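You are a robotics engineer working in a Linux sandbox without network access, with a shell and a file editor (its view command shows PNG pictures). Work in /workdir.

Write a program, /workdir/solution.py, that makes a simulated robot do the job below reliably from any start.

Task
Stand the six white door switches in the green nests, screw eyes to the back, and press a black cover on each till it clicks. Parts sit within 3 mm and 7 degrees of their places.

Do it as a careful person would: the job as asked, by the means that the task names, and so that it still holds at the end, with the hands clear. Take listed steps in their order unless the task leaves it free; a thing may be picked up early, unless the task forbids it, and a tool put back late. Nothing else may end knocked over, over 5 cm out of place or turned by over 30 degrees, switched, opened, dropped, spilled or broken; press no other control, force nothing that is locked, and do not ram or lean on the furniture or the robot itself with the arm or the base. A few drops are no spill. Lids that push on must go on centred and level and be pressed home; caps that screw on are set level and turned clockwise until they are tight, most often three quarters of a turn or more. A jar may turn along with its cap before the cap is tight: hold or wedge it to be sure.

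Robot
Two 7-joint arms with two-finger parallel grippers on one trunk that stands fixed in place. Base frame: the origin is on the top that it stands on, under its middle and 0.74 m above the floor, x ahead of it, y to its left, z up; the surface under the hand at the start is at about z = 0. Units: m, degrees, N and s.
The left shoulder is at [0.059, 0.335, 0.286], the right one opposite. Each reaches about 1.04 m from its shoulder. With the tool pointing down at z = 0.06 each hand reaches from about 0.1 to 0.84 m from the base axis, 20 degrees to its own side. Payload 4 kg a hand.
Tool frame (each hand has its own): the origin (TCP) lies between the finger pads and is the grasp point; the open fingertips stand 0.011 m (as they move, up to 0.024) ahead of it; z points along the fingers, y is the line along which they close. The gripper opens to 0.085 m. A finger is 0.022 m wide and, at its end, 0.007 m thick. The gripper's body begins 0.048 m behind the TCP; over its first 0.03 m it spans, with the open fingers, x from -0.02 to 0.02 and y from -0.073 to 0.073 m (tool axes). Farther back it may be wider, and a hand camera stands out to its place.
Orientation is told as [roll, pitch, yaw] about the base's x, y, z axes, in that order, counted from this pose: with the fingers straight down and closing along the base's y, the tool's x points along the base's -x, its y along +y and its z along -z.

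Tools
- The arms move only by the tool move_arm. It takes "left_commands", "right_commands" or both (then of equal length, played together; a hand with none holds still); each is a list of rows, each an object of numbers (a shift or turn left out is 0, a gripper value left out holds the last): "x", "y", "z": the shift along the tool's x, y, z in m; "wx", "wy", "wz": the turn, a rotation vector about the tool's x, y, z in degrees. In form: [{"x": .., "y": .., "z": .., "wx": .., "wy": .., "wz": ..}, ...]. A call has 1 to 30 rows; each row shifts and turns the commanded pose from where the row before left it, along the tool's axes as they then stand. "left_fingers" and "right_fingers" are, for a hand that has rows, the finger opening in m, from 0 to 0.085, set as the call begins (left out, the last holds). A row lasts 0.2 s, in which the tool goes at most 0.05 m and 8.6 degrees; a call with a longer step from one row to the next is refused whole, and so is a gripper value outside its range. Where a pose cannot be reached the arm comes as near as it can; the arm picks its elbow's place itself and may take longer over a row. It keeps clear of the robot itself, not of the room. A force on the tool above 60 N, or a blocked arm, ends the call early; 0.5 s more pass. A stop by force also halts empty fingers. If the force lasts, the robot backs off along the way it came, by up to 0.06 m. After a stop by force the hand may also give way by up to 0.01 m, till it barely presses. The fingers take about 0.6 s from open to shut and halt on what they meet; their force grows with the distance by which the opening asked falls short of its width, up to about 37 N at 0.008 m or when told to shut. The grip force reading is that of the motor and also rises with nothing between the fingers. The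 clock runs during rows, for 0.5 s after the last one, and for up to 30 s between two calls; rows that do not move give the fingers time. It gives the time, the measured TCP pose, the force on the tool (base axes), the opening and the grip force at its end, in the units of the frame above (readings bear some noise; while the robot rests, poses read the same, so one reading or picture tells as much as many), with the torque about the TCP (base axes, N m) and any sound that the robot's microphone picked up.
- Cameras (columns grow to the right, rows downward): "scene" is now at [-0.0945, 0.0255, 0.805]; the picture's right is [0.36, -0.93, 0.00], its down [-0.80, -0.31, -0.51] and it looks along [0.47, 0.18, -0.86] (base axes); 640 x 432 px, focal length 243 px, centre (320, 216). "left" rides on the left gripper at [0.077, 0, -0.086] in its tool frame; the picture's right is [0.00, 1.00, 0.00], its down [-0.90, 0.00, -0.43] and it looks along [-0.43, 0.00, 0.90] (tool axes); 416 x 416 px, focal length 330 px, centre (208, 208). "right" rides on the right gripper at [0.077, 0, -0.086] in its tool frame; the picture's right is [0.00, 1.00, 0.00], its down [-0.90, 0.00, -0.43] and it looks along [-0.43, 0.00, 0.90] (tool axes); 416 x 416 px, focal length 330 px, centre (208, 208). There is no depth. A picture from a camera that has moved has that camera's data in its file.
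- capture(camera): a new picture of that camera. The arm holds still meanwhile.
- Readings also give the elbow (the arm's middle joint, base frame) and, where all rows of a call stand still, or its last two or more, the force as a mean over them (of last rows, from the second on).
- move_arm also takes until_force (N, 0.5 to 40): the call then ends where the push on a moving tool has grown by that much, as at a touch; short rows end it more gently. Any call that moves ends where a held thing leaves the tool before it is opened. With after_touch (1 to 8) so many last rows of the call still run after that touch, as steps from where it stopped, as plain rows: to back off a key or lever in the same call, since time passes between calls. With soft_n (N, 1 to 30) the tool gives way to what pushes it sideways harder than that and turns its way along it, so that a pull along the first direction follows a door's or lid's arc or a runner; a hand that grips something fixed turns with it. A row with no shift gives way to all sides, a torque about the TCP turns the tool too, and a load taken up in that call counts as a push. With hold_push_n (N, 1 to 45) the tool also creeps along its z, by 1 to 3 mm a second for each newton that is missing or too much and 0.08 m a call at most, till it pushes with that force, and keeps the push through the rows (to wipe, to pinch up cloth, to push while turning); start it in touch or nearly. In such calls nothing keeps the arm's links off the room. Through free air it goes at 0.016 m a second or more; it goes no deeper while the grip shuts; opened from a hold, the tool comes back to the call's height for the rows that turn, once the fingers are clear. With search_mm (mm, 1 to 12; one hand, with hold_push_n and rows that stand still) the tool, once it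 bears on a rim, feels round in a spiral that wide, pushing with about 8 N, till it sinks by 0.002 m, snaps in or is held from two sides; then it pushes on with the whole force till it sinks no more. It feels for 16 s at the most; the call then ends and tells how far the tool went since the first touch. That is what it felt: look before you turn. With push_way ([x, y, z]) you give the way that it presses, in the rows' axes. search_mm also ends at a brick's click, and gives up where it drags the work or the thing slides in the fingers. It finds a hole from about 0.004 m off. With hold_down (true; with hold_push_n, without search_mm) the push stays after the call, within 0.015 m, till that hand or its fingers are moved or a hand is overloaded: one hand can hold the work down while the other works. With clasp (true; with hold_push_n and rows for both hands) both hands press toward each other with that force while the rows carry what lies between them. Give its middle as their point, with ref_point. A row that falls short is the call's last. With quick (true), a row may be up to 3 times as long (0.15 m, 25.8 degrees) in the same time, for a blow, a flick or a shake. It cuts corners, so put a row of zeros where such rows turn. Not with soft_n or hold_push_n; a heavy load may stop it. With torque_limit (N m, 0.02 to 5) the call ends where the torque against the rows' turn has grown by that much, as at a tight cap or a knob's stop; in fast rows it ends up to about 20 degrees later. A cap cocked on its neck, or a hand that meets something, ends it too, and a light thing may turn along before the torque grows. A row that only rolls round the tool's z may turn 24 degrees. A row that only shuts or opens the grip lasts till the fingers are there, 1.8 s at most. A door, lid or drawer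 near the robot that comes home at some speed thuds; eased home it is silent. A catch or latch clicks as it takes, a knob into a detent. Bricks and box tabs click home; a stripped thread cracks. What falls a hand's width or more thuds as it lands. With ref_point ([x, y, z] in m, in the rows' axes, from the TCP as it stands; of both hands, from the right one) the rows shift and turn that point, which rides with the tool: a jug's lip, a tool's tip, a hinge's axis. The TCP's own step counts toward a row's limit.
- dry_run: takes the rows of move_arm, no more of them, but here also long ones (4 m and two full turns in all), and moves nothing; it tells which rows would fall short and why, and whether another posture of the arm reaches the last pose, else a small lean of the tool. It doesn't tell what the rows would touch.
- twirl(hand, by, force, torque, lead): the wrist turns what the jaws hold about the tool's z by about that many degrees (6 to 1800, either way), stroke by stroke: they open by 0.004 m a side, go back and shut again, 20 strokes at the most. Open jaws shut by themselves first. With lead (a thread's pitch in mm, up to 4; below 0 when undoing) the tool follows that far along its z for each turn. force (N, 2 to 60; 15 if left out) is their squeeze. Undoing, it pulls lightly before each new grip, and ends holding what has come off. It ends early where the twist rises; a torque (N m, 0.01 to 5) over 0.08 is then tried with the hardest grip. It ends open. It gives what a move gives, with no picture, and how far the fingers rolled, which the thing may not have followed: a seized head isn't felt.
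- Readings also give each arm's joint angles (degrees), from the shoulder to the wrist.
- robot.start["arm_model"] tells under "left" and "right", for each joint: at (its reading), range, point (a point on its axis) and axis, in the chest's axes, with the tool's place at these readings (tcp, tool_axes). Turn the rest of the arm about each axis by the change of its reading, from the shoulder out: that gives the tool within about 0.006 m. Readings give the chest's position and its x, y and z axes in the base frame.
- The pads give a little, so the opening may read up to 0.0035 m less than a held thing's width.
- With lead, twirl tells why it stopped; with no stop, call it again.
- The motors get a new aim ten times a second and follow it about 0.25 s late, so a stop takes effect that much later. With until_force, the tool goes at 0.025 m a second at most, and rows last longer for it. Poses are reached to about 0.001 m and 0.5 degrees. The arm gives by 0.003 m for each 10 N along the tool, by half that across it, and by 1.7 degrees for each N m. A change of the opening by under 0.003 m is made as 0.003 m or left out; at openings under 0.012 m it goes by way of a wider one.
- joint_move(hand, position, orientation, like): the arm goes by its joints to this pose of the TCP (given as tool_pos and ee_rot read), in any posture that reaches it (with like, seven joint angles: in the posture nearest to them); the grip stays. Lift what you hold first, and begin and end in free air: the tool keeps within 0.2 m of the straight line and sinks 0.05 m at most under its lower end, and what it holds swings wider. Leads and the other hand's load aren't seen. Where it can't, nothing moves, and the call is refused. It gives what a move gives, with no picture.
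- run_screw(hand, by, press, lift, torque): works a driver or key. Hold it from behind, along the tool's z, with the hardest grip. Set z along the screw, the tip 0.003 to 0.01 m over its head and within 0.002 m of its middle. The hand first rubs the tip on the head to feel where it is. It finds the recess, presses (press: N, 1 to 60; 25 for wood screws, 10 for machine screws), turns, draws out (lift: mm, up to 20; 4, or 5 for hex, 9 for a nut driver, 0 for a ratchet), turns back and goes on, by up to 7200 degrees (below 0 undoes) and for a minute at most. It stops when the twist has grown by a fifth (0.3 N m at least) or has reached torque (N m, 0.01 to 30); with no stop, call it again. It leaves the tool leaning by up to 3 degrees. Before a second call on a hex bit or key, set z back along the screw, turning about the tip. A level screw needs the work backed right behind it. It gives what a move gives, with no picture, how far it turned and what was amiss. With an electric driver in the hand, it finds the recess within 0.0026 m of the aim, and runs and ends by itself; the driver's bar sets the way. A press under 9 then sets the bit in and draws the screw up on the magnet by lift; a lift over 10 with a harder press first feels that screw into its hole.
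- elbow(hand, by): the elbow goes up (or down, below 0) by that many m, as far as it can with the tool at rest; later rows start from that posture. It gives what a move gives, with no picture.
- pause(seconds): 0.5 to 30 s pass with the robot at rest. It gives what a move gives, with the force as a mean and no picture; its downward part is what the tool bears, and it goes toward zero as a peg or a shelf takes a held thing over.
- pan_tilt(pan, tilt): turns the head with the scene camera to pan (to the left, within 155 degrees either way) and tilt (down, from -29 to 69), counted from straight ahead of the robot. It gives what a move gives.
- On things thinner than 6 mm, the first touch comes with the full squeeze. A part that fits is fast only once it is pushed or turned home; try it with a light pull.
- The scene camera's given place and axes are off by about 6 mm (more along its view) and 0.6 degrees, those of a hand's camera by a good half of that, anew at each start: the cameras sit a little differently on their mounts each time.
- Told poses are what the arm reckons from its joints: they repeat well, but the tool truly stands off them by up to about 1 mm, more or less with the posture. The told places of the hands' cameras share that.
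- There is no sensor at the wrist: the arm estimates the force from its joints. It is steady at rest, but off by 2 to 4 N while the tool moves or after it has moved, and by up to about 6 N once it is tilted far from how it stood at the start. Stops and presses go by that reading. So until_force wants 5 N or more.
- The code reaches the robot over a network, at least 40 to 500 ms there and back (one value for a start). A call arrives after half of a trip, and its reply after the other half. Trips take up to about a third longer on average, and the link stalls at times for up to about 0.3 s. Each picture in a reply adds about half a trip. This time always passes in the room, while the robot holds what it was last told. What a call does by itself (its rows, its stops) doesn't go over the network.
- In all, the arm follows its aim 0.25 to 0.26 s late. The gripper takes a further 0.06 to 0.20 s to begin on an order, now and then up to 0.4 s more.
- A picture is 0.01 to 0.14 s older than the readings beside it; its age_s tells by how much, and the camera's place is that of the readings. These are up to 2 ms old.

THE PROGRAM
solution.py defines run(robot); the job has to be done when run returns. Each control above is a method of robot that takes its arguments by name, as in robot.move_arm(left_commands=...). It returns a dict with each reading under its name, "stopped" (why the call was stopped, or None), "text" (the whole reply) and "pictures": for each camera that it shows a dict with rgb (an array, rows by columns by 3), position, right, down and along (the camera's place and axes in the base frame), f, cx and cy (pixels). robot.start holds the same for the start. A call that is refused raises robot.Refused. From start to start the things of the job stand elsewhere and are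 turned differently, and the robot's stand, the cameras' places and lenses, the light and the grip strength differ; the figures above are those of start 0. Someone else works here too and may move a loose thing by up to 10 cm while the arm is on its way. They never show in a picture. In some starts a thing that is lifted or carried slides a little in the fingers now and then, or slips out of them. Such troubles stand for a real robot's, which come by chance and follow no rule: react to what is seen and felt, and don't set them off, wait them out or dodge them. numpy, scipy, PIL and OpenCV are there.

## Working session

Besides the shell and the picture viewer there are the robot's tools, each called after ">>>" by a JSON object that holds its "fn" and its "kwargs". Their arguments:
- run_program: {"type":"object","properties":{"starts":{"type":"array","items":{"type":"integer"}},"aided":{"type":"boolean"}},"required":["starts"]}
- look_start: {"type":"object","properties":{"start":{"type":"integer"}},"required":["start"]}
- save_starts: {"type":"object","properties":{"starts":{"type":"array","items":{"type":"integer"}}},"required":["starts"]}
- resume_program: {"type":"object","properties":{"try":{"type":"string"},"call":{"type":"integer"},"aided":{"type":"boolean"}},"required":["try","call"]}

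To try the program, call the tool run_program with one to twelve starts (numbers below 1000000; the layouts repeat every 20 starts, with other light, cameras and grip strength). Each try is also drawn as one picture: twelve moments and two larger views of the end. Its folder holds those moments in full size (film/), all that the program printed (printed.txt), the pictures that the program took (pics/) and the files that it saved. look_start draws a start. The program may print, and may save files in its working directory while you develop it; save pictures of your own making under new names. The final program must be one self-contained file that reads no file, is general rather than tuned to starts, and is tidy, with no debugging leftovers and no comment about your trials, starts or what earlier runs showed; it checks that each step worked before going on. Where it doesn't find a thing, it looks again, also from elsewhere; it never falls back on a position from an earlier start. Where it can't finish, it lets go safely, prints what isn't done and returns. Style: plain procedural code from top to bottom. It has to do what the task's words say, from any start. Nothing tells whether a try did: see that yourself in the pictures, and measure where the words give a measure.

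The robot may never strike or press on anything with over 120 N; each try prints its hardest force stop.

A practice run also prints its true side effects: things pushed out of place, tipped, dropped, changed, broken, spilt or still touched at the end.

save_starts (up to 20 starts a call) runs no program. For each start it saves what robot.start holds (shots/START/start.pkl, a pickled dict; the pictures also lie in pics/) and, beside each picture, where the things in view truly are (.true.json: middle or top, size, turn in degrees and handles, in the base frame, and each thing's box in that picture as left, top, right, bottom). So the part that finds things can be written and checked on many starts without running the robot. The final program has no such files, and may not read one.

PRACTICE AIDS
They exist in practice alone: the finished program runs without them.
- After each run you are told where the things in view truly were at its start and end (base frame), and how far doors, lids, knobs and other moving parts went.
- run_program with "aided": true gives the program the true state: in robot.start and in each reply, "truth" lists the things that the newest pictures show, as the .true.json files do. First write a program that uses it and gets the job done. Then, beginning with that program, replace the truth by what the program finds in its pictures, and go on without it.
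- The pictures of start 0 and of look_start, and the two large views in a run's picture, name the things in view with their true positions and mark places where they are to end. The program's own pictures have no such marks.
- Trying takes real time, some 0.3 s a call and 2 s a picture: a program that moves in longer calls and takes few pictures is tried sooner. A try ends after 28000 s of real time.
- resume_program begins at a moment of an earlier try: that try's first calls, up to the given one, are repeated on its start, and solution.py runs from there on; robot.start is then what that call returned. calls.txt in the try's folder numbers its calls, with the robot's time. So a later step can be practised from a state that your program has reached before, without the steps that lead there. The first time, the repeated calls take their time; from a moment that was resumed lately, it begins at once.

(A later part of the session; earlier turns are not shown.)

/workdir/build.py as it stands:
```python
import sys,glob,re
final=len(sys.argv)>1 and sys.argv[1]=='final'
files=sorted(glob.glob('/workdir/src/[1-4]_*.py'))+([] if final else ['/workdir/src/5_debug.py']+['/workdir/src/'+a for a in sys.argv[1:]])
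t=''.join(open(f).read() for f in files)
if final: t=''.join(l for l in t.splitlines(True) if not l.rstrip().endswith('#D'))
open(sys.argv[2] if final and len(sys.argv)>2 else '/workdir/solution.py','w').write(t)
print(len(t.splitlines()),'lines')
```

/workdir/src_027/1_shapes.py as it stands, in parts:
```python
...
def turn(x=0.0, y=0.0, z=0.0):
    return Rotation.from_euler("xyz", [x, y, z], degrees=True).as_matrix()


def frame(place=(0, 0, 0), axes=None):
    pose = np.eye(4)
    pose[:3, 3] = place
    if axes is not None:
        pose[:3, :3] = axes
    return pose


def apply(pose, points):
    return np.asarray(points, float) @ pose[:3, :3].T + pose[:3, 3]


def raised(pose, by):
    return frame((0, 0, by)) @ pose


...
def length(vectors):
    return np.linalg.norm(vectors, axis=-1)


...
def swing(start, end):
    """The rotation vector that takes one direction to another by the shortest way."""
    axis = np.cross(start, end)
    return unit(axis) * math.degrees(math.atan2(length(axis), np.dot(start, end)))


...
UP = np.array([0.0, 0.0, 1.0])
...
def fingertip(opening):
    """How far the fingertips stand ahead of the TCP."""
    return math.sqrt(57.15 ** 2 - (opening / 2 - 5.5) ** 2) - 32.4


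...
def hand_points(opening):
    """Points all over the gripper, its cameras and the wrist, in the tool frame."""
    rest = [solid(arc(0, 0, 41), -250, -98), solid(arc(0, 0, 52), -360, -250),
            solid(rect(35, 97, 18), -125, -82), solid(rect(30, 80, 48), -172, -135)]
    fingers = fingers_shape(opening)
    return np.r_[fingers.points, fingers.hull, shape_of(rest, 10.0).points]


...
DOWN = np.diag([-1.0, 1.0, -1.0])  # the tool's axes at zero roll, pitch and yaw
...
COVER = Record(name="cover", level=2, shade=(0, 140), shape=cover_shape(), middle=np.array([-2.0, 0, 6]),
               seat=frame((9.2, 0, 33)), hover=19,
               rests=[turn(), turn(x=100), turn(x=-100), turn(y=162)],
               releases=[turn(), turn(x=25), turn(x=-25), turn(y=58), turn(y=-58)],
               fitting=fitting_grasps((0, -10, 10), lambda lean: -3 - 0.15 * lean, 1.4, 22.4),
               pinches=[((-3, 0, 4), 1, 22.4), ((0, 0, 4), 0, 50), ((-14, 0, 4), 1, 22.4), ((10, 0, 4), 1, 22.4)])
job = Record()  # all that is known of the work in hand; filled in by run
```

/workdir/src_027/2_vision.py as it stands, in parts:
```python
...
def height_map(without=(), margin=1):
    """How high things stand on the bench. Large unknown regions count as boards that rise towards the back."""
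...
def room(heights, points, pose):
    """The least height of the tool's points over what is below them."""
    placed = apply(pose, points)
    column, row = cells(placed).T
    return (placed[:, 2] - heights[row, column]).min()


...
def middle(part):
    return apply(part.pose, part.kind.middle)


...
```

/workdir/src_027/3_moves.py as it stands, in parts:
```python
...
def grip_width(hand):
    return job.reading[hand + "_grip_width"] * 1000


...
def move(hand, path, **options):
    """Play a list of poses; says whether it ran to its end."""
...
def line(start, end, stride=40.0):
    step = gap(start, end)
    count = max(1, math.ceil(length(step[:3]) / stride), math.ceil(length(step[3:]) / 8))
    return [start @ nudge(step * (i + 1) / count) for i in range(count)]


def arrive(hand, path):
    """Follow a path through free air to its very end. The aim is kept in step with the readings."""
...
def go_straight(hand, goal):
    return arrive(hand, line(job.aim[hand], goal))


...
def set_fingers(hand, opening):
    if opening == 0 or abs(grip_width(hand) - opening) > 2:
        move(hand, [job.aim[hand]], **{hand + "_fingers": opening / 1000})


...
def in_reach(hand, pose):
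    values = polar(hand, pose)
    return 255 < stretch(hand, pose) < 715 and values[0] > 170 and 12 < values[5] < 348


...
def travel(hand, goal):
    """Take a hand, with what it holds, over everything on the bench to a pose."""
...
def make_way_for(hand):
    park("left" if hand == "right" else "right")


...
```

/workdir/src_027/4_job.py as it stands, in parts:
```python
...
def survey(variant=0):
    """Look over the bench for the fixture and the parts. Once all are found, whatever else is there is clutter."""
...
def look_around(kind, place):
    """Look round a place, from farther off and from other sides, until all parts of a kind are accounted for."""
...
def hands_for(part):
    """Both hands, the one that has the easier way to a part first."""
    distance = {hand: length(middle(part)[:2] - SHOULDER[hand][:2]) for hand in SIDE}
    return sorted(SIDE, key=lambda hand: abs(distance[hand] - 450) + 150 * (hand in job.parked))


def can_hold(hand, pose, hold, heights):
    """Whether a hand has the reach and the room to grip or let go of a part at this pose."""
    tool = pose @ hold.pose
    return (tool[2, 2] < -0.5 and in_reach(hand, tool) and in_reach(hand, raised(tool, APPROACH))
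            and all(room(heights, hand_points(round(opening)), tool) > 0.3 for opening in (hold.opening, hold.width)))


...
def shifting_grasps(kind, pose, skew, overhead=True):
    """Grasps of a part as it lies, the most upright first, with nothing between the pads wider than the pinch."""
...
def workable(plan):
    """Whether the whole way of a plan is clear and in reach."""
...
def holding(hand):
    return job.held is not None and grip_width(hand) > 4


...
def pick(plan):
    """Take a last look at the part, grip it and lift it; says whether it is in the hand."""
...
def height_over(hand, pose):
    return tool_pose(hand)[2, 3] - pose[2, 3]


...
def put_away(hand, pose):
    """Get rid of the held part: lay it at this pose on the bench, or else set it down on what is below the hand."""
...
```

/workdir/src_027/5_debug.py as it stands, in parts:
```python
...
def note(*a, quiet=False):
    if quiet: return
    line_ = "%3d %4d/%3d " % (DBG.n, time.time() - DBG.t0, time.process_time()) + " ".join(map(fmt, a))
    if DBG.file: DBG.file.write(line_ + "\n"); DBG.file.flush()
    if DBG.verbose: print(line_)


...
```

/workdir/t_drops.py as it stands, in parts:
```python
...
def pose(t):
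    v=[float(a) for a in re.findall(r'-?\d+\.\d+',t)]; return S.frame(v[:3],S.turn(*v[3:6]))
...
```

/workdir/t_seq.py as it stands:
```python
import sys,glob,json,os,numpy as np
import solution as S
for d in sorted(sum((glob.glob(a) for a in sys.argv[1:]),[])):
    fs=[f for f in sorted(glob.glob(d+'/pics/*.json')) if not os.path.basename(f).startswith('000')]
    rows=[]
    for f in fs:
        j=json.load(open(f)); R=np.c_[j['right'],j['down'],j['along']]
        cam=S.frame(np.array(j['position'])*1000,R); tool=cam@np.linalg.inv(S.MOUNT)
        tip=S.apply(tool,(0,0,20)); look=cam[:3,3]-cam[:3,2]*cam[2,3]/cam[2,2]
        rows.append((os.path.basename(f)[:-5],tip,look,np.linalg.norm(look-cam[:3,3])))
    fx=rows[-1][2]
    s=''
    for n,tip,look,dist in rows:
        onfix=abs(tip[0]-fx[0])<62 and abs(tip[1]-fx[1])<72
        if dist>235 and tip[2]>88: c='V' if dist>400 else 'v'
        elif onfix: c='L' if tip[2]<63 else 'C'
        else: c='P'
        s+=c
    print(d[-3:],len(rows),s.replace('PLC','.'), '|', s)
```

```bash
cd /workdir; python3 t_seq.py 'runs/030_*' | cut -d'|' -f1; grep -E "DELIVERY|LOST|UNFOLD|NO PLAN|NOT SEATED|ADOPTED|FAILED|not there|STRAY|SLID|park failed|no view|left the tool" runs/030_*/log.txt | cut -c1-330
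```

```text
300 52 VVVVVVVV....vvv......Pv.Pv.v 
302 50 VVVVVVVVvvv...........Pv.v 
310 48 VVVVVVVV.....vvv.......v 
316 51 VVVVVVVV.....VVV.....Pvv..v 
318 50 VVVVVVVV....VVV...Pv.PCC...v 
319 52 VVVVVVVV....Vvv.....Pv..Pv.v 
runs/030_start316/log.txt:259  633/ 76     move right 30 {} <261.2 93.4 97.4|-180.0 -0.1 117.5> err (-37.9 17 -11.4) 92.1 F [-1.4 1.7 -0.5] w 0.0 stopped in row 17 (right hand): the held thing left the tool; the commanded pose is now the measured one 
runs/030_start316/log.txt:259  633/ 76 DELIVERY FAILED
runs/030_start316/log.txt:259  633/ 76 LOST False <223.3 110.4 86.0|180.0 -0.2 25.4>
runs/030_start318/log.txt:180  446/ 65 not there
runs/030_start319/log.txt:226  553/ 70 not there
```

```bash
cd /workdir; cat > src/x_corner.py <<'E'


# ---- test: which steep grips hold a cover?
def corner_of(hold):
    tip = fingertip(hold.width)
    return min((apply(hold.pose, (x, 0, tip)) for x in (-11, 11)), key=lambda p: p[2])


def assemble():
    survey(0)
    covers = lambda: [p for p in job.loose if p.kind is COVER]
    part = min(covers(), key=lambda p: length(middle(p) - (330, 290, 0)))
    place = middle(part)
    done = set()
    for lean_wanted in (50, 58, 42):
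        for _ in range(12):
            part = min(covers(), key=lambda p: length(middle(p) - place))
            heights, plan = height_map([part], 0), None
            for hold, hand in product(shifting_grasps(COVER, part.pose, turn(), True), hands_for(part)):
                lean = round(length(swing(-UP, hold.pose[:3, 2])))
                key = (lean, int(np.sign(hold.pose[0, 2])), round(corner_of(hold)[0]), round(corner_of(hold)[2], 1))
                if lean != lean_wanted or hold.width > 30 or key in done or not can_hold(hand, part.pose, hold, heights):
                    continue
                trial = Record(part=part, hand=hand, grasp=hold, nest=None, target=raised(part.pose, 1))
                if workable(trial):
                    plan = trial
                    break
            if plan is None:
                break
            done.add(key)
            got = pick(plan)
            held = got and holding(hand)
            if held:
                arrive(hand, line(job.aim[hand], job.aim[hand] @ frame((0, 30, 0))))
                held = holding(hand)
            note("CORNER", hand, key, "got", got, "held", held, round(grip_width(hand), 1))
            if got:
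                put_away(hand, part.pose)
                look_around(COVER, place)
    raise Stop
E
python3 build.py x_corner.py
```

```text
1624 lines
```

>>> {"fn": "run_program", "kwargs": {"starts": [17,19], "aided": true}}

```text
start 17: the program ran to its end; ended at 37 s after 25 calls; force stops 0; side effects: none; picture: runs/031_start17/film.png
truly, at the start (base frame, m): white door switch middle [0.192, -0.011, 0.008], turned 13.0 degrees; white door switch middle [0.192, -0.076, 0.008], turned 1.0 degrees; white door switch middle [0.272, -0.013, 0.008], turned -20.0 degrees; white door switch middle [0.272, -0.076, 0.008], turned -4.0 degrees; white door switch middle [0.352, -0.013, 0.008], turned -20.0 degrees; white door switch middle [0.352, -0.076, 0.008], turned 7.0 degrees; black switch cover middle [0.159, 0.356, 0.008], turned -66.0 degrees; black switch cover middle [0.216, 0.261, 0.008], turned 136.0 degrees; black switch cover middle [0.129, 0.13, 0.008], turned -154.0 degrees; black switch cover middle [0.098, 0.206, 0.008], turned -7.0 degrees; black switch cover middle [0.321, 0.277, 0.008], turned -15.0 degrees; black switch cover middle [0.37, 0.413, 0.008], turned -131.0 degrees; leaflet middle [0.493, 0.073, 0.133], turned -90.0 degrees; fifth switch plunger middle [0.355, -0.014, 0.031], slid to 0.0 (shut 0.0, open 0.008); third switch plunger middle [0.275, -0.014, 0.031], slid to 0.0 (shut 0.0, open 0.008); sixth switch plunger middle [0.356, -0.075, 0.031], slid to 0.0 (shut 0.0, open 0.008)
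truly, at the end (base frame, m): white door switch middle [0.192, -0.011, 0.008], turned 13.0 degrees; white door switch middle [0.192, -0.076, 0.008], turned 1.0 degrees; white door switch middle [0.272, -0.013, 0.008], turned -20.0 degrees; white door switch middle [0.272, -0.076, 0.008], turned -4.0 degrees; white door switch middle [0.352, -0.013, 0.008], turned -20.0 degrees; white door switch middle [0.352, -0.076, 0.008], turned 7.0 degrees; black switch cover middle [0.159, 0.356, 0.008], turned -66.0 degrees; black switch cover middle [0.216, 0.261, 0.008], turned 136.0 degrees; black switch cover middle [0.129, 0.13, 0.008], turned -154.0 degrees; black switch cover middle [0.098, 0.206, 0.008], turned -7.0 degrees; black switch cover middle [0.321, 0.277, 0.008], turned -15.0 degrees; black switch cover middle [0.37, 0.413, 0.008], turned -131.0 degrees; leaflet middle [0.487, -0.38, 0.133], turned -90.0 degrees; sixth switch plunger middle [0.356, -0.075, 0.031], slid to 0.0 (shut 0.0, open 0.008); fifth switch plunger middle [0.355, -0.014, 0.031], slid to 0.0 (shut 0.0, open 0.008); fourth switch plunger middle [0.276, -0.076, 0.031], slid to 0.0 (shut 0.0, open 0.008)
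truly, parts that move: fifth switch plunger slides from 0 (shut) to 8 (open) mm: 0 at the start, 0 to 0 on the way, 0 at the end; third switch plunger slides from 0 (shut) to 8 (open) mm: 0 at the start, 0 to 0 on the way, 0 at the end; sixth switch plunger slides from 0 (shut) to 8 (open) mm: 0 at the start, 0 to 0 on the way, 0 at the end; sixth cover tip slides from 0 (shut) to 4 (open) mm: 0 at the start, 0 to 0 on the way, 0 at the end; first cover tip slides from 0 (shut) to 4 (open) mm: 0 at the start, 0 to 0 on the way, 0 at the end; fifth cover tip slides from 0 (shut) to 4 (open) mm: 0 at the start, 0 to 0 on the way, 0 at the end; second cover tip slides from 0 (shut) to 4 (open) mm: 0 at the start, 0 to 0 on the way, 0 at the end; third cover tip slides from 0 (shut) to 4 (open) mm: 0 at the start, 0 to 0 on the way, 0 at the end
stopped early

start 19: the program ran to its end; ended at 52 s after 50 calls; force stops 0; side effects: none; picture: runs/031_start19/film.png
truly, at the start (base frame, m): white door switch middle [0.242, -0.011, 0.008], turned 13.0 degrees; white door switch middle [0.242, -0.076, 0.008], turned 1.0 degrees; white door switch middle [0.322, -0.013, 0.008], turned -20.0 degrees; white door switch middle [0.322, -0.076, 0.008], turned -4.0 degrees; white door switch middle [0.402, -0.013, 0.008], turned -20.0 degrees; white door switch middle [0.402, -0.076, 0.008], turned 7.0 degrees; black switch cover middle [0.431, 0.25, 0.008], turned -156.0 degrees; black switch cover middle [0.351, 0.309, 0.008], turned 1.0 degrees; black switch cover middle [0.239, 0.246, 0.008], turned -20.0 degrees; black switch cover middle [0.357, 0.396, 0.008], turned 17.0 degrees; black switch cover middle [0.109, 0.226, 0.008], turned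 -103.0 degrees; black switch cover middle [0.521, 0.372, 0.008], turned 92.0 degrees; fifth switch plunger middle [0.405, -0.014, 0.031], slid to 0.0 (shut 0.0, open 0.008); third switch plunger middle [0.325, -0.014, 0.031], slid to 0.0 (shut 0.0, open 0.008); sixth switch plunger middle [0.406, -0.075, 0.031], slid to 0.0 (shut 0.0, open 0.008); fourth switch plunger middle [0.326, -0.076, 0.031], slid to 0.0 (shut 0.0, open 0.008)
truly, at the end (base frame, m): white door switch middle [0.242, -0.011, 0.008], turned 13.0 degrees; white door switch middle [0.242, -0.076, 0.008], turned 1.0 degrees; white door switch middle [0.322, -0.013, 0.008], turned -20.0 degrees; white door switch middle [0.322, -0.076, 0.008], turned -4.0 degrees; white door switch middle [0.402, -0.013, 0.008], turned -20.0 degrees; white door switch middle [0.402, -0.076, 0.008], turned 7.0 degrees; black switch cover middle [0.431, 0.25, 0.008], turned -156.0 degrees; black switch cover middle [0.351, 0.309, 0.008], turned 1.0 degrees; black switch cover middle [0.239, 0.246, 0.008], turned -20.0 degrees; black switch cover middle [0.357, 0.396, 0.008], turned 17.0 degrees; black switch cover middle [0.109, 0.226, 0.008], turned -103.0 degrees; black switch cover middle [0.521, 0.372, 0.008], turned 92.0 degrees; leaflet middle [0.537, -0.38, 0.133], turned -90.0 degrees; sixth switch plunger middle [0.406, -0.075, 0.031], slid to 0.0 (shut 0.0, open 0.008); fifth switch plunger middle [0.405, -0.014, 0.031], slid to 0.0 (shut 0.0, open 0.008); fourth switch plunger middle [0.326, -0.076, 0.031], slid to 0.0 (shut 0.0, open 0.008)
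truly, parts that move: fifth switch plunger slides from 0 (shut) to 8 (open) mm: 0 at the start, 0 to 0 on the way, 0 at the end; third switch plunger slides from 0 (shut) to 8 (open) mm: 0 at the start, 0 to 0 on the way, 0 at the end; sixth switch plunger slides from 0 (shut) to 8 (open) mm: 0 at the start, 0 to 0 on the way, 0 at the end; fourth switch plunger slides from 0 (shut) to 8 (open) mm: 0 at the start, 0 to 0 on the way, 0 at the end; fourth cover tip slides from 0 (shut) to 4 (open) mm: 0 at the start, 0 to 0 on the way, 0 at the end; second cover tip slides from 0 (shut) to 4 (open) mm: 0 at the start, 0 to 0 on the way, 0 at the end; first cover tip slides from 0 (shut) to 4 (open) mm: 0 at the start, 0 to 0 on the way, 0 at the end; sixth cover tip slides from 0 (shut) to 4 (open) mm: 0 at the start, 0 to 0 on the way, 0 at the end
stopped early
```

```bash
cd /workdir; cat > src/x_corner.py <<'E'


# ---- test: which steep grips hold a cover?
def corner_of(hold):
    tip = fingertip(hold.width)
    return min((apply(hold.pose, (x, 0, tip)) for x in (-11, 11)), key=lambda p: p[2])


def corner_plans(lean_wanted, done):
    for part in sorted((p for p in job.loose if p.kind is COVER), key=lambda p: -length(middle(p)[:2] - (59, 335))):
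        heights = height_map([part], 0)
        for hold, hand in product(shifting_grasps(COVER, part.pose, turn(), True), hands_for(part)):
            lean = round(length(swing(-UP, hold.pose[:3, 2])))
            key = (lean, int(np.sign(hold.pose[0, 2])), round(corner_of(hold)[0]), round(float(corner_of(hold)[2]), 1))
            if lean == lean_wanted and hold.width < 30 and key not in done and can_hold(hand, part.pose, hold, heights):
                yield key, Record(part=part, hand=hand, grasp=hold, nest=None, target=raised(part.pose, 1))


def assemble():
    survey(0)
    done = set()
    for lean_wanted in (50, 58, 42):
        for _ in range(10):
            key, plan = next((o for o in islice(corner_plans(lean_wanted, done), 60) if workable(o[1])), (None, None))
            if plan is None:
                break
            done.add(key)
            hand, part = plan.hand, plan.part
            got = pick(plan)
            held = got and holding(hand)
            note("CORNER", hand, key, part.pose, "got", got, "held", held, round(grip_width(hand), 1))
            if got:
                put_away(hand, part.pose)
                look_around(COVER, middle(part))
    raise Stop
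E
python3 build.py x_corner.py
```

```text
1619 lines
```

>>> {"fn": "run_program", "kwargs": {"starts": [17,1], "aided": true}}

```text
start 17: the program ran to its end; ended at 496 s after 317 calls; force stops 0; side effects: none; picture: runs/032_start17/film.png
truly, at the start (base frame, m): white door switch middle [0.192, -0.011, 0.008], turned 13.0 degrees; white door switch middle [0.192, -0.076, 0.008], turned 1.0 degrees; white door switch middle [0.272, -0.013, 0.008], turned -20.0 degrees; white door switch middle [0.272, -0.076, 0.008], turned -4.0 degrees; white door switch middle [0.352, -0.013, 0.008], turned -20.0 degrees; white door switch middle [0.352, -0.076, 0.008], turned 7.0 degrees; black switch cover middle [0.159, 0.356, 0.008], turned -66.0 degrees; black switch cover middle [0.216, 0.261, 0.008], turned 136.0 degrees; black switch cover middle [0.129, 0.13, 0.008], turned -154.0 degrees; black switch cover middle [0.098, 0.206, 0.008], turned -7.0 degrees; black switch cover middle [0.321, 0.277, 0.008], turned -15.0 degrees; black switch cover middle [0.37, 0.413, 0.008], turned -131.0 degrees; leaflet middle [0.493, 0.073, 0.133], turned -90.0 degrees; fifth switch plunger middle [0.355, -0.014, 0.031], slid to 0.0 (shut 0.0, open 0.008); third switch plunger middle [0.275, -0.014, 0.031], slid to 0.0 (shut 0.0, open 0.008); sixth switch plunger middle [0.356, -0.075, 0.031], slid to 0.0 (shut 0.0, open 0.008)
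truly, at the end (base frame, m): white door switch middle [0.192, -0.011, 0.008], turned 13.0 degrees; white door switch middle [0.192, -0.076, 0.008], turned 1.0 degrees; white door switch middle [0.272, -0.013, 0.008], turned -20.0 degrees; white door switch middle [0.272, -0.076, 0.008], turned -4.0 degrees; white door switch middle [0.352, -0.013, 0.008], turned -20.0 degrees; white door switch middle [0.352, -0.076, 0.008], turned 7.0 degrees; black switch cover middle [0.159, 0.356, 0.008], turned -66.0 degrees; black switch cover middle [0.216, 0.261, 0.008], turned 136.0 degrees; black switch cover middle [0.128, 0.129, 0.008], turned -156.0 degrees; black switch cover middle [0.098, 0.206, 0.008], turned -7.0 degrees; black switch cover middle [0.321, 0.277, 0.008], turned -15.0 degrees; black switch cover middle [0.372, 0.418, 0.008], turned -133.0 degrees; third cover tip middle [0.14, 0.134, 0.018], slid to 0.0 (shut 0.0, open 0.004); first switch plunger middle [0.196, -0.011, 0.031], slid to 0.0 (shut 0.0, open 0.008); fourth cover tip middle [0.084, 0.208, 0.018], slid to 0.0 (shut 0.0, open 0.004); second cover tip middle [0.225, 0.252, 0.018], slid to 0.0 (shut 0.0, open 0.004)
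truly, parts that move: fifth switch plunger slides from 0 (shut) to 8 (open) mm: 0 at the start, 0 to 0 on the way, 0 at the end; third switch plunger slides from 0 (shut) to 8 (open) mm: 0 at the start, 0 to 0 on the way, 0 at the end; sixth switch plunger slides from 0 (shut) to 8 (open) mm: 0 at the start, 0 to 0 on the way, 0 at the end; sixth cover tip slides from 0 (shut) to 4 (open) mm: 0 at the start, 0 to 0 on the way, 0 at the end; first cover tip slides from 0 (shut) to 4 (open) mm: 0 at the start, 0 to 0 on the way, 0 at the end; fifth cover tip slides from 0 (shut) to 4 (open) mm: 0 at the start, 0 to 0 on the way, 0 at the end; second cover tip slides from 0 (shut) to 4 (open) mm: 0 at the start, 0 to 0 on the way, 0 at the end; third cover tip slides from 0 (shut) to 4 (open) mm: 0 at the start, 0 to 0 on the way, 0 at the end
stopped early

start 1: the program ran to its end; ended at 609 s after 359 calls; force stops 0; side effects: none; picture: runs/032_start1/film.png
truly, at the start (base frame, m): white door switch middle [0.242, -0.011, 0.008], turned 13.0 degrees; white door switch middle [0.242, -0.076, 0.008], turned 1.0 degrees; white door switch middle [0.322, -0.013, 0.008], turned -20.0 degrees; white door switch middle [0.322, -0.076, 0.008], turned -4.0 degrees; white door switch middle [0.402, -0.013, 0.008], turned -20.0 degrees; white door switch middle [0.402, -0.076, 0.008], turned 7.0 degrees; black switch cover middle [0.275, 0.261, 0.008], turned -97.0 degrees; black switch cover middle [0.32, 0.405, 0.008], turned 114.0 degrees; black switch cover middle [0.206, 0.056, 0.008], turned 179.0 degrees; black switch cover middle [0.347, 0.25, 0.008], turned 107.0 degrees; black switch cover middle [0.459, 0.373, 0.008], turned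 -164.0 degrees; black switch cover middle [0.177, 0.183, 0.008], turned -77.0 degrees; fifth cover tip middle [0.472, 0.377, 0.018], slid to 0.0 (shut 0.0, open 0.004); second cover tip middle [0.326, 0.392, 0.018], slid to 0.0 (shut 0.0, open 0.004); fifth switch plunger middle [0.405, -0.014, 0.031], slid to 0.0 (shut 0.0, open 0.008); sixth switch plunger middle [0.406, -0.075, 0.031], slid to 0.0 (shut 0.0, open 0.008)
truly, at the end (base frame, m): white door switch middle [0.242, -0.011, 0.008], turned 13.0 degrees; white door switch middle [0.242, -0.076, 0.008], turned 1.0 degrees; white door switch middle [0.322, -0.013, 0.008], turned -20.0 degrees; white door switch middle [0.322, -0.076, 0.008], turned -4.0 degrees; white door switch middle [0.402, -0.013, 0.008], turned -20.0 degrees; white door switch middle [0.402, -0.076, 0.008], turned 7.0 degrees; black switch cover middle [0.275, 0.262, 0.008], turned -96.0 degrees; black switch cover middle [0.32, 0.407, 0.008], turned 113.0 degrees; black switch cover middle [0.206, 0.057, 0.008], turned 180.0 degrees; black switch cover middle [0.349, 0.248, 0.008], turned 108.0 degrees; black switch cover middle [0.419, 0.418, 0.008], turned -174.0 degrees; black switch cover middle [0.177, 0.183, 0.008], turned -77.0 degrees; first cover tip middle [0.276, 0.275, 0.018], slid to 0.0 (shut 0.0, open 0.004); fourth cover tip middle [0.353, 0.235, 0.018], slid to 0.0 (shut 0.0, open 0.004); sixth cover tip middle [0.174, 0.197, 0.018], slid to 0.0 (shut 0.0, open 0.004); second cover tip middle [0.325, 0.394, 0.018], slid to 0.0 (shut 0.0, open 0.004)
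truly, parts that move: fifth cover tip slides from 0 (shut) to 4 (open) mm: 0 at the start, 0 to 0.1 on the way, 0 at the end; second cover tip slides from 0 (shut) to 4 (open) mm: 0 at the start, 0 to 0 on the way, 0 at the end; fifth switch plunger slides from 0 (shut) to 8 (open) mm: 0 at the start, 0 to 0 on the way, 0 at the end; sixth switch plunger slides from 0 (shut) to 8 (open) mm: 0 at the start, 0 to 0 on the way, 0 at the end; third switch plunger slides from 0 (shut) to 8 (open) mm: 0 at the start, 0 to 0 on the way, 0 at the end; sixth cover tip slides from 0 (shut) to 4 (open) mm: 0 at the start, 0 to 0 on the way, 0 at the end; third cover tip slides from 0 (shut) to 4 (open) mm: 0 at the start, 0 to 0 on the way, 0 at the end; second switch plunger slides from 0 (shut) to 8 (open) mm: 0 at the start, 0 to 0 on the way, 0 at the end
stopped early
```

```bash
cd /workdir; grep -E "CORNER|FAILED|left the tool" runs/032_*/log.txt | cut -c1-200
```

```text
runs/032_start1/log.txt: 45  103/ 29 CORNER right [50 -1 -4 1.6] <459.2 373.3 0.0|0.0 0.0 -163.6> got True held True 22.4
runs/032_start1/log.txt: 48  108/ 29     move right 12 {'until_force': 8} <451.4 371.0 23.7|180.0 -50.0 16.4> err (0.2 -0.3 9.5) 0.1 F [0.5 0.5 -0.9] w 0.0 stopped in row 10 (right hand): the held thi
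runs/032_start1/log.txt: 70  152/ 35 CORNER right [50 -1 -15 1.6] <462.1 375.0 0.0|0.0 0.0 -162.9> got True held True 22.4
runs/032_start1/log.txt: 97  203/ 44 CORNER right [50 -1 9 1.6] <462.5 377.0 0.0|0.0 0.0 -161.6> got False held False 84.8
runs/032_start1/log.txt:106  222/ 45 CORNER right [50 1 -2 1.6] <206.6 57.0 0.0|0.0 0.0 178.4> got True held True 22.4
runs/032_start1/log.txt:124  251/ 48 CORNER right [50 1 11 1.6] <207.2 56.8 0.0|0.0 0.0 179.0> got True held True 22.4
runs/032_start1/log.txt:142  282/ 51 CORNER right [50 1 -13 1.6] <319.0 404.3 0.0|0.0 0.0 114.0> got True held True 22.4
runs/032_start1/log.txt:163  323/ 59 CORNER left [58 -1 -4 1.7] <347.0 250.5 0.0|0.0 0.0 106.4> got True held True 22.4
runs/032_start1/log.txt:181  352/ 63 CORNER left [58 -1 -15 1.7] <346.8 250.4 0.0|0.0 0.0 106.6> got True held True 22.4
runs/032_start1/log.txt:199  381/ 66 CORNER left [58 -1 9 1.7] <347.8 250.1 0.0|0.0 0.0 107.0> got True held True 22.4
runs/032_start1/log.txt:214  411/ 70 CORNER left [58 1 11 1.7] <348.7 249.5 0.0|0.0 0.0 107.6> got False held False 37.2
runs/032_start1/log.txt:222  425/ 72 CORNER left [58 1 -2 1.7] <320.7 406.0 0.0|0.0 0.0 113.7> got True held True 22.4
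runs/032_start1/log.txt:240  456/ 77 CORNER left [58 1 -13 1.7] <320.7 406.2 0.0|0.0 0.0 113.8> got True held True 22.4
runs/032_start1/log.txt:259  497/ 82 CORNER left [42 1 -3 1.5] <207.4 57.0 0.0|0.0 0.0 179.1> got True held True 22.4
runs/032_start1/log.txt:277  525/ 86 CORNER left [42 1 -14 1.5] <207.0 57.3 0.0|0.0 0.0 179.1> got True held True 22.4
runs/032_start1/log.txt:295  553/ 89 CORNER left [42 1 10 1.5] <206.9 57.4 0.0|0.0 0.0 179.2> got True held True 22.4
runs/032_start1/log.txt:313  586/ 93 CORNER left [42 -1 -3 1.5] <348.7 249.3 0.0|0.0 0.0 107.3> got True held True 22.4
runs/032_start1/log.txt:331  617/ 97 CORNER left [42 -1 10 1.5] <348.9 248.5 0.0|0.0 0.0 107.5> got True held True 22.4
runs/032_start1/log.txt:350  652/101 CORNER left [42 -1 -14 1.5] <275.1 261.2 0.0|0.0 0.0 -96.0> got True held True 22.4
runs/032_start17/log.txt: 43  101/ 28 CORNER right [50 -1 -4 1.6] <371.5 414.6 0.0|0.0 0.0 -130.6> got True held True 22.4
runs/032_start17/log.txt: 61  128/ 30 CORNER right [50 -1 -15 1.6] <371.2 414.6 0.0|0.0 0.0 -131.2> got True held True 22.4
runs/032_start17/log.txt: 79  155/ 34 CORNER right [50 -1 9 1.6] <371.6 414.6 0.0|0.0 0.0 -131.3> got True held True 22.4
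runs/032_start17/log.txt: 97  184/ 37 CORNER right [50 1 -2 1.6] <128.7 130.9 0.0|0.0 0.0 -154.6> got True held True 22.4
runs/032_start17/log.txt:115  215/ 42 CORNER right [50 1 -13 1.6] <128.9 131.4 0.0|0.0 0.0 -155.2> got True held True 22.4
runs/032_start17/log.txt:133  248/ 44 CORNER right [50 1 11 1.6] <129.3 130.5 0.0|0.0 0.0 -155.4> got True held True 22.4
runs/032_start17/log.txt:151  279/ 49 CORNER right [58 -1 -4 1.7] <371.6 415.1 0.0|0.0 0.0 -131.7> got True held True 22.4
runs/032_start17/log.txt:169  301/ 51 CORNER right [58 -1 -15 1.7] <372.1 415.7 0.0|0.0 0.0 -131.9> got True held True 22.4
runs/032_start17/log.txt:187  324/ 53 CORNER right [58 -1 9 1.7] <371.9 416.5 0.0|0.0 0.0 -132.2> got True held True 22.4
runs/032_start17/log.txt:203  351/ 55 GRASP FAILED
runs/032_start17/log.txt:209  359/ 57 CORNER right [58 1 11 1.7] <129.3 129.7 0.0|0.0 0.0 -155.8> got False held False 85.1
runs/032_start17/log.txt:218  379/ 61 CORNER right [42 -1 -3 1.5] <372.1 417.1 0.0|0.0 0.0 -132.8> got True held True 22.4
runs/032_start17/log.txt:236  406/ 66 CORNER right [42 -1 -14 1.5] <371.9 416.9 0.0|0.0 0.0 -132.9> got True held True 22.4
runs/032_start17/log.txt:254  432/ 69 CORNER right [42 -1 10 1.5] <372.4 416.9 0.0|0.0 0.0 -132.6> got True held True 22.4
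runs/032_start17/log.txt:272  465/ 74 CORNER right [42 1 -3 1.5] <129.0 129.7 0.0|0.0 0.0 -155.4> got True held True 22.4
runs/032_start17/log.txt:290  496/ 78 CORNER right [42 1 -14 1.5] <129.0 129.3 0.0|0.0 0.0 -156.1> got True held True 22.4
runs/032_start17/log.txt:308  528/ 82 CORNER right [42 1 10 1.5] <128.6 129.0 0.0|0.0 0.0 -156.2> got True held True 22.4
```

```bash
cd /workdir; cat > src/x_round.py <<'E'


# ---- test: where does the pad's corner meet the bench?
def assemble():
    survey(0)
    hand = "right"
    make_way_for(hand)
    set_fingers(hand, 29)
    for lean in (0, 45, -45, 25):
        for yaw in (90, 270, 120, 240, 60, 300):
            axes = turn(z=yaw) @ turn(y=lean) @ DOWN
            tip = fingertip(29)
            low = min((axes @ (x, 0, tip))[2] for x in (-11, 11))
            touch = frame(np.array([250, 300, 0]) - axes[:, 2] * tip * (1, 1, 0) - UP * low, axes)
            if in_reach(hand, touch) and room(height_map(), hand_points(29), touch) > -0.5 and travel(hand, raised(touch, 45)):
                break
        else:
            note("ROUND no way", lean)
            continue
        go_straight(hand, raised(touch, 6))
        out = []
        for z in np.arange(3, -7, -1.0):
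            move(hand, [raised(touch, z)] * 3)
            out.append("%g:%.1f/%.1f" % (z, height_over(hand, touch), job.reading[hand + "_contact_force"][2]))
            if job.reading[hand + "_contact_force"][2] > 14:
                break
        note("ROUND", lean, yaw, *out)
        go_straight(hand, raised(touch, 45))
    raise Stop
E
python3 build.py x_round.py
```

```text
1613 lines
```

>>> {"fn": "run_program", "kwargs": {"starts": [16], "aided": true}}

```text
start 16: the program ran to its end; ended at 153 s after 85 calls; force stops 0; side effects: none; picture: runs/033_start16/film.png
truly, at the start (base frame, m): white door switch middle [0.242, -0.061, 0.008], turned 13.0 degrees; white door switch middle [0.242, -0.126, 0.008], turned 1.0 degrees; white door switch middle [0.322, -0.063, 0.008], turned -20.0 degrees; white door switch middle [0.322, -0.126, 0.008], turned -4.0 degrees; white door switch middle [0.402, -0.063, 0.008], turned -20.0 degrees; white door switch middle [0.402, -0.126, 0.008], turned 7.0 degrees; black switch cover middle [0.087, 0.096, 0.008], turned -26.0 degrees; black switch cover middle [0.309, 0.291, 0.008], turned 25.0 degrees; black switch cover middle [0.174, 0.129, 0.008], turned 89.0 degrees; black switch cover middle [0.357, 0.345, 0.008], turned 177.0 degrees; black switch cover middle [0.359, 0.238, 0.008], turned 168.0 degrees; black switch cover middle [0.137, 0.217, 0.008], turned -163.0 degrees; fifth switch plunger middle [0.405, -0.064, 0.031], slid to 0.0 (shut 0.0, open 0.008); sixth switch plunger middle [0.406, -0.125, 0.031], slid to 0.0 (shut 0.0, open 0.008); leaflet middle [0.595, 0.054, 0.133], turned -83.0 degrees; steel spring middle [0.333, -0.255, 0.007], turned -90.0 degrees
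truly, at the end (base frame, m): white door switch middle [0.242, -0.061, 0.008], turned 13.0 degrees; white door switch middle [0.242, -0.126, 0.008], turned 1.0 degrees; white door switch middle [0.322, -0.063, 0.008], turned -20.0 degrees; white door switch middle [0.322, -0.126, 0.008], turned -4.0 degrees; white door switch middle [0.402, -0.063, 0.008], turned -20.0 degrees; white door switch middle [0.402, -0.126, 0.008], turned 7.0 degrees; black switch cover middle [0.087, 0.096, 0.008], turned -26.0 degrees; black switch cover middle [0.309, 0.291, 0.008], turned 25.0 degrees; black switch cover middle [0.174, 0.129, 0.008], turned 89.0 degrees; black switch cover middle [0.357, 0.345, 0.008], turned 177.0 degrees; black switch cover middle [0.359, 0.238, 0.008], turned 168.0 degrees; black switch cover middle [0.137, 0.217, 0.008], turned -163.0 degrees; second cover tip middle [0.296, 0.285, 0.018], slid to 0.0 (shut 0.0, open 0.004); leaflet middle [0.466, 0.71, 0.133], turned -90.0 degrees; first switch plunger middle [0.246, -0.061, 0.031], slid to 0.0 (shut 0.0, open 0.008); short divider middle [0.069, 0.602, 0.019], turned -90.0 degrees
truly, parts that move: fifth switch plunger slides from 0 (shut) to 8 (open) mm: 0 at the start, 0 to 0 on the way, 0 at the end; sixth switch plunger slides from 0 (shut) to 8 (open) mm: 0 at the start, 0 to 0 on the way, 0 at the end; fourth cover tip slides from 0 (shut) to 4 (open) mm: 0 at the start, 0 to 0 on the way, 0 at the end; fifth cover tip slides from 0 (shut) to 4 (open) mm: 0 at the start, 0 to 0 on the way, 0 at the end; third cover tip slides from 0 (shut) to 4 (open) mm: 0 at the start, 0 to 0 on the way, 0 at the end; sixth cover tip slides from 0 (shut) to 4 (open) mm: 0 at the start, 0 to 0 on the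 way, 0 at the end; first cover tip slides from 0 (shut) to 4 (open) mm: 0 at the start, 0 to 0 on the way, 0 at the end; first switch plunger slides from 0 (shut) to 8 (open) mm: 0 at the start, 0 to 0 on the way, 0 at the end
stopped early
```

```bash
cd /workdir; grep -E "ROUND" runs/033_*/log.txt | cut -c1-260
```

```text
 42  106/ 25 ROUND 0 90 3:3.5/-0.3 2:2.4/-0.1 1:1.4/-0.4 0:0.2/-0.5 -1:-0.0/1.2 -2:-0.0/3.5 -3:-0.0/5.1 -4:-0.1/6.4 -5:-0.1/8.0 -6:-0.1/9.5
 56  124/ 25 ROUND 45 270 3:2.6/0.0 2:1.9/0.1 1:0.7/0.1 0:-0.1/0.9 -1:-0.1/2.5 -2:-0.1/4.3 -3:-0.1/5.8 -4:-0.1/7.5 -5:-0.2/9.2 -6:-0.2/10.7
 70  143/ 25 ROUND -45 120 3:3.4/0.4 2:2.1/0.5 1:1.2/0.7 0:-0.2/0.5 -1:-0.7/1.7 -2:-0.6/3.2 -3:-0.5/4.7 -4:-0.5/6.7 -5:-0.6/8.4 -6:-0.6/9.9
 84  161/ 26 ROUND 25 270 3:3.2/0.8 2:2.0/0.7 1:1.2/1.2 0:0.2/0.8 -1:-0.2/1.7 -2:-0.2/3.2 -3:-0.2/4.7 -4:-0.2/5.9 -5:-0.2/7.6 -6:-0.3/9.3
```

```bash
cd /workdir; python3 build.py final; md5sum solution.py final_029.py; grep -nE "note\(|show\(|#D|DBG|detail|pickle|truth|open\(" solution.py
```

```text
1462 lines
69cdd891935473e4f9e6dbdaa3c415b3  solution.py
69cdd891935473e4f9e6dbdaa3c415b3  final_029.py
```

>>> {"fn": "run_program", "kwargs": {"starts": [420,422,425,427,428,430,432,434,436,437,438,439]}}

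```text
start 420: the program ran to its end; ended at 524 s after 359 calls; force stops 0; side effects: none; picture: runs/034_start420/film.png
truly, at the start (base frame, m): white door switch middle [0.242, -0.011, 0.008], turned 13.0 degrees; white door switch middle [0.242, -0.076, 0.008], turned 1.0 degrees; white door switch middle [0.322, -0.013, 0.008], turned -20.0 degrees; white door switch middle [0.322, -0.076, 0.008], turned -4.0 degrees; white door switch middle [0.402, -0.013, 0.008], turned -20.0 degrees; white door switch middle [0.402, -0.076, 0.008], turned 7.0 degrees; black switch cover middle [0.402, 0.386, 0.008], turned -137.0 degrees; black switch cover middle [0.221, 0.388, 0.008], turned 145.0 degrees; black switch cover middle [0.32, 0.422, 0.008], turned 117.0 degrees; black switch cover middle [0.381, 0.287, 0.008], turned 33.0 degrees; black switch cover middle [0.211, 0.242, 0.008], turned -86.0 degrees; black switch cover middle [0.149, 0.305, 0.008], turned 71.0 degrees; fifth switch plunger middle [0.405, -0.014, 0.031], slid to 0.0 (shut 0.0, open 0.008); third switch plunger middle [0.325, -0.014, 0.031], slid to 0.0 (shut 0.0, open 0.008); sixth switch plunger middle [0.406, -0.075, 0.031], slid to 0.0 (shut 0.0, open 0.008); fourth switch plunger middle [0.326, -0.076, 0.031], slid to 0.0 (shut 0.0, open 0.008)
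truly, at the end (base frame, m): white door switch middle [0.289, 0.075, 0.024], turned -2.0 degrees; white door switch middle [0.288, 0.13, 0.024], turned 0.0 degrees; white door switch middle [0.363, 0.077, 0.024], turned 0.0 degrees; white door switch middle [0.362, 0.184, 0.024], turned 0.0 degrees; white door switch middle [0.363, 0.13, 0.024], turned 0.0 degrees; black switch cover middle [0.362, 0.184, 0.041], turned 0.0 degrees; black switch cover middle [0.288, 0.13, 0.041], turned 0.0 degrees; black switch cover middle [0.363, 0.13, 0.041], turned 0.0 degrees; black switch cover middle [0.363, 0.077, 0.041], turned 0.0 degrees; black switch cover middle [0.288, 0.184, 0.041], turned 0.0 degrees; black switch cover middle [0.289, 0.075, 0.041], turned -1.0 degrees; leaflet middle [0.537, -0.38, 0.133], turned -90.0 degrees; leaflet middle [0.466, 0.76, 0.133], turned -90.0 degrees; yellow slider middle [0.388, -0.24, 0.008], turned -100.0 degrees; white terminal base middle [0.333, -0.265, 0.014], turned -82.0 degrees; black plunger middle [0.263, -0.283, 0.035], turned -90.0 degrees
truly, parts that move: fifth switch plunger slides from 0 (shut) to 8 (open) mm: 0 at the start, 0 to 0 on the way, 0 at the end; third switch plunger slides from 0 (shut) to 8 (open) mm: 0 at the start, 0 to 0 on the way, 0 at the end; sixth switch plunger slides from 0 (shut) to 8 (open) mm: 0 at the start, 0 to 0 on the way, 0 at the end; fourth switch plunger slides from 0 (shut) to 8 (open) mm: 0 at the start, 0 to 0 on the way, 0 at the end; first cover tip slides from 0 (shut) to 4 (open) mm: 0 at the start, 0 to 0 on the way, 0 at the end; third cover tip slides from 0 (shut) to 4 (open) mm: 0 at the start, 0 to 0 on the way, 0 at the end; fourth cover tip slides from 0 (shut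) to 4 (open) mm: 0 at the start, 0 to 0 on the way, 0 at the end; second cover tip slides from 0 (shut) to 4 (open) mm: 0 at the start, 0 to 0 on the way, 0 at the end
Every nest has its switch.
Every nest has its cover.

start 422: the program ran to its end; ended at 555 s after 330 calls; force stops 0; side effects: none; picture: runs/034_start422/film.png
truly, at the start (base frame, m): white door switch middle [0.242, 0.089, 0.008], turned 13.0 degrees; white door switch middle [0.242, 0.024, 0.008], turned 1.0 degrees; white door switch middle [0.322, 0.087, 0.008], turned -20.0 degrees; white door switch middle [0.322, 0.024, 0.008], turned -4.0 degrees; white door switch middle [0.402, 0.087, 0.008], turned -20.0 degrees; white door switch middle [0.402, 0.024, 0.008], turned 7.0 degrees; black switch cover middle [0.169, 0.223, 0.008], turned 145.0 degrees; black switch cover middle [0.378, 0.465, 0.008], turned -55.0 degrees; black switch cover middle [0.198, 0.346, 0.008], turned 37.0 degrees; black switch cover middle [0.329, 0.401, 0.008], turned 167.0 degrees; black switch cover middle [0.28, 0.483, 0.008], turned 29.0 degrees; fifth switch plunger middle [0.405, 0.086, 0.031], slid to 0.0 (shut 0.0, open 0.008); sixth switch plunger middle [0.406, 0.025, 0.031], slid to 0.0 (shut 0.0, open 0.008); leaflet middle [0.599, 0.256, 0.133], turned -91.0 degrees; second cover tip middle [0.37, 0.477, 0.018], slid to 0.0 (shut 0.0, open 0.004); fifth cover tip middle [0.343, 0.398, 0.018], slid to 0.0 (shut 0.0, open 0.004)
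truly, at the end (base frame, m): white door switch middle [0.288, 0.176, 0.024], turned 0.0 degrees; white door switch middle [0.363, 0.231, 0.024], turned 0.0 degrees; white door switch middle [0.363, 0.285, 0.024], turned 0.0 degrees; white door switch middle [0.362, 0.177, 0.024], turned 1.0 degrees; black switch cover middle [0.289, 0.231, 0.041], turned 0.0 degrees; black switch cover middle [0.363, 0.23, 0.041], turned 0.0 degrees; black switch cover middle [0.288, 0.176, 0.041], turned 0.0 degrees; black switch cover middle [0.289, 0.285, 0.041], turned 0.0 degrees; black switch cover middle [0.362, 0.177, 0.041], turned 1.0 degrees; black switch cover middle [0.363, 0.285, 0.041], turned 0.0 degrees; leaflet middle [0.537, -0.28, 0.133], turned -90.0 degrees; white terminal base middle [0.333, -0.165, 0.014], turned -82.0 degrees; black plunger middle [0.263, -0.183, 0.035], turned -90.0 degrees; yellow slider middle [0.388, -0.14, 0.008], turned -100.0 degrees; leaflet middle [0.467, 0.86, 0.133], turned -90.0 degrees; sixth cover tip middle [0.35, 0.285, 0.051], slid to 0.0 (shut 0.0, open 0.004)
truly, parts that move: fifth switch plunger slides from 0 (shut) to 8 (open) mm: 0 at the start, 0 to 5.8 on the way, 0 at the end; sixth switch plunger slides from 0 (shut) to 8 (open) mm: 0 at the start, 0 to 0 on the way, 0 at the end; second cover tip slides from 0 (shut) to 4 (open) mm: 0 at the start, 0 to 0 on the way, 0 at the end; fifth cover tip slides from 0 (shut) to 4 (open) mm: 0 at the start, 0 to 0 on the way, 0 at the end; third cover tip slides from 0 (shut) to 4 (open) mm: 0 at the start, 0 to 0 on the way, 0 at the end; fourth cover tip slides from 0 (shut) to 4 (open) mm: 0 at the start, 0 to 0 on the way, 0 at the end; sixth cover tip slides from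 0 (shut) to 4 (open) mm: 0 at the start, 0 to 0 on the way, 0 at the end; third switch plunger slides from 0 (shut) to 8 (open) mm: 0 at the start, 0 to 0 on the way, 0 at the end
Every nest has its switch.
Every nest has its cover.

start 425: the program ran to its end; ended at 630 s after 350 calls; force stops 0; side effects: none; picture: runs/034_start425/film.png
truly, at the start (base frame, m): white door switch middle [0.242, -0.011, 0.008], turned 13.0 degrees; white door switch middle [0.242, -0.076, 0.008], turned 1.0 degrees; white door switch middle [0.322, -0.013, 0.008], turned -20.0 degrees; white door switch middle [0.322, -0.076, 0.008], turned -4.0 degrees; white door switch middle [0.402, -0.013, 0.008], turned -20.0 degrees; white door switch middle [0.402, -0.076, 0.008], turned 7.0 degrees; black switch cover middle [0.286, 0.333, 0.008], turned 71.0 degrees; black switch cover middle [0.163, 0.014, 0.008], turned 44.0 degrees; black switch cover middle [0.203, 0.424, 0.008], turned 133.0 degrees; black switch cover middle [0.152, 0.34, 0.008], turned -144.0 degrees; black switch cover middle [0.15, 0.09, 0.008], turned -92.0 degrees; black switch cover middle [0.394, 0.336, 0.008], turned 123.0 degrees; fifth switch plunger middle [0.405, -0.014, 0.031], slid to 0.0 (shut 0.0, open 0.008); third switch plunger middle [0.325, -0.014, 0.031], slid to 0.0 (shut 0.0, open 0.008); sixth switch plunger middle [0.406, -0.075, 0.031], slid to 0.0 (shut 0.0, open 0.008); fourth switch plunger middle [0.326, -0.076, 0.031], slid to 0.0 (shut 0.0, open 0.008)
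truly, at the end (base frame, m): white door switch middle [0.288, 0.076, 0.024], turned 0.0 degrees; white door switch middle [0.362, 0.13, 0.024], turned 0.0 degrees; white door switch middle [0.363, 0.077, 0.024], turned 1.0 degrees; black switch cover middle [0.362, 0.13, 0.041], turned 0.0 degrees; black switch cover middle [0.289, 0.183, 0.041], turned -2.0 degrees; black switch cover middle [0.288, 0.13, 0.041], turned 0.0 degrees; black switch cover middle [0.288, 0.076, 0.041], turned 0.0 degrees; black switch cover middle [0.363, 0.077, 0.041], turned 1.0 degrees; black switch cover middle [0.363, 0.185, 0.041], turned 3.0 degrees; leaflet middle [0.537, -0.38, 0.133], turned -90.0 degrees; leaflet middle [0.467, 0.76, 0.133], turned -90.0 degrees; yellow slider middle [0.388, -0.24, 0.008], turned -100.0 degrees; white terminal base middle [0.333, -0.265, 0.014], turned -82.0 degrees; black plunger middle [0.263, -0.283, 0.035], turned -90.0 degrees; steel spring middle [0.333, -0.205, 0.007], turned -90.0 degrees; grey returnable box middle [0.214, 0.754, 0.02], turned -90.0 degrees
truly, parts that move: fifth switch plunger slides from 0 (shut) to 8 (open) mm: 0 at the start, 0 to 0 on the way, 0 at the end; third switch plunger slides from 0 (shut) to 8 (open) mm: 0 at the start, 0 to 0 on the way, 0 at the end; sixth switch plunger slides from 0 (shut) to 8 (open) mm: 0 at the start, 0 to 6.3 on the way, 0 at the end; fourth switch plunger slides from 0 (shut) to 8 (open) mm: 0 at the start, 0 to 0 on the way, 0 at the end; sixth cover tip slides from 0 (shut) to 4 (open) mm: 0 at the start, 0 to 0 on the way, 0 at the end; first cover tip slides from 0 (shut) to 4 (open) mm: 0 at the start, 0 to 0 on the way, 0 at the end; fifth cover tip slides from 0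 (shut) to 4 (open) mm: 0 at the start, 0 to 0 on the way, 0 at the end; second cover tip slides from 0 (shut) to 4 (open) mm: 0 at the start, 0 to 0 on the way, 0 at the end
Every nest has its switch.
Every nest has its cover.

start 427: the program ran to its end; ended at 461 s after 312 calls; force stops 0; side effects: none; picture: runs/034_start427/film.png
truly, at the start (base frame, m): white door switch middle [0.192, -0.061, 0.008], turned 13.0 degrees; white door switch middle [0.192, -0.126, 0.008], turned 1.0 degrees; white door switch middle [0.272, -0.063, 0.008], turned -20.0 degrees; white door switch middle [0.272, -0.126, 0.008], turned -4.0 degrees; white door switch middle [0.352, -0.063, 0.008], turned -20.0 degrees; white door switch middle [0.352, -0.126, 0.008], turned 7.0 degrees; black switch cover middle [0.28, 0.205, 0.008], turned 105.0 degrees; black switch cover middle [0.173, 0.174, 0.008], turned -109.0 degrees; black switch cover middle [-0.001, 0.218, 0.008], turned 144.0 degrees; black switch cover middle [0.13, 0.091, 0.008], turned -106.0 degrees; black switch cover middle [0.293, 0.326, 0.008], turned 122.0 degrees; black switch cover middle [0.109, 0.188, 0.008], turned 177.0 degrees; leaflet middle [0.541, 0.142, 0.133], turned -78.0 degrees; yellow slider middle [0.338, -0.29, 0.008], turned -100.0 degrees; leaflet middle [0.487, -0.43, 0.133], turned -90.0 degrees; white terminal base middle [0.283, -0.315, 0.014], turned -82.0 degrees
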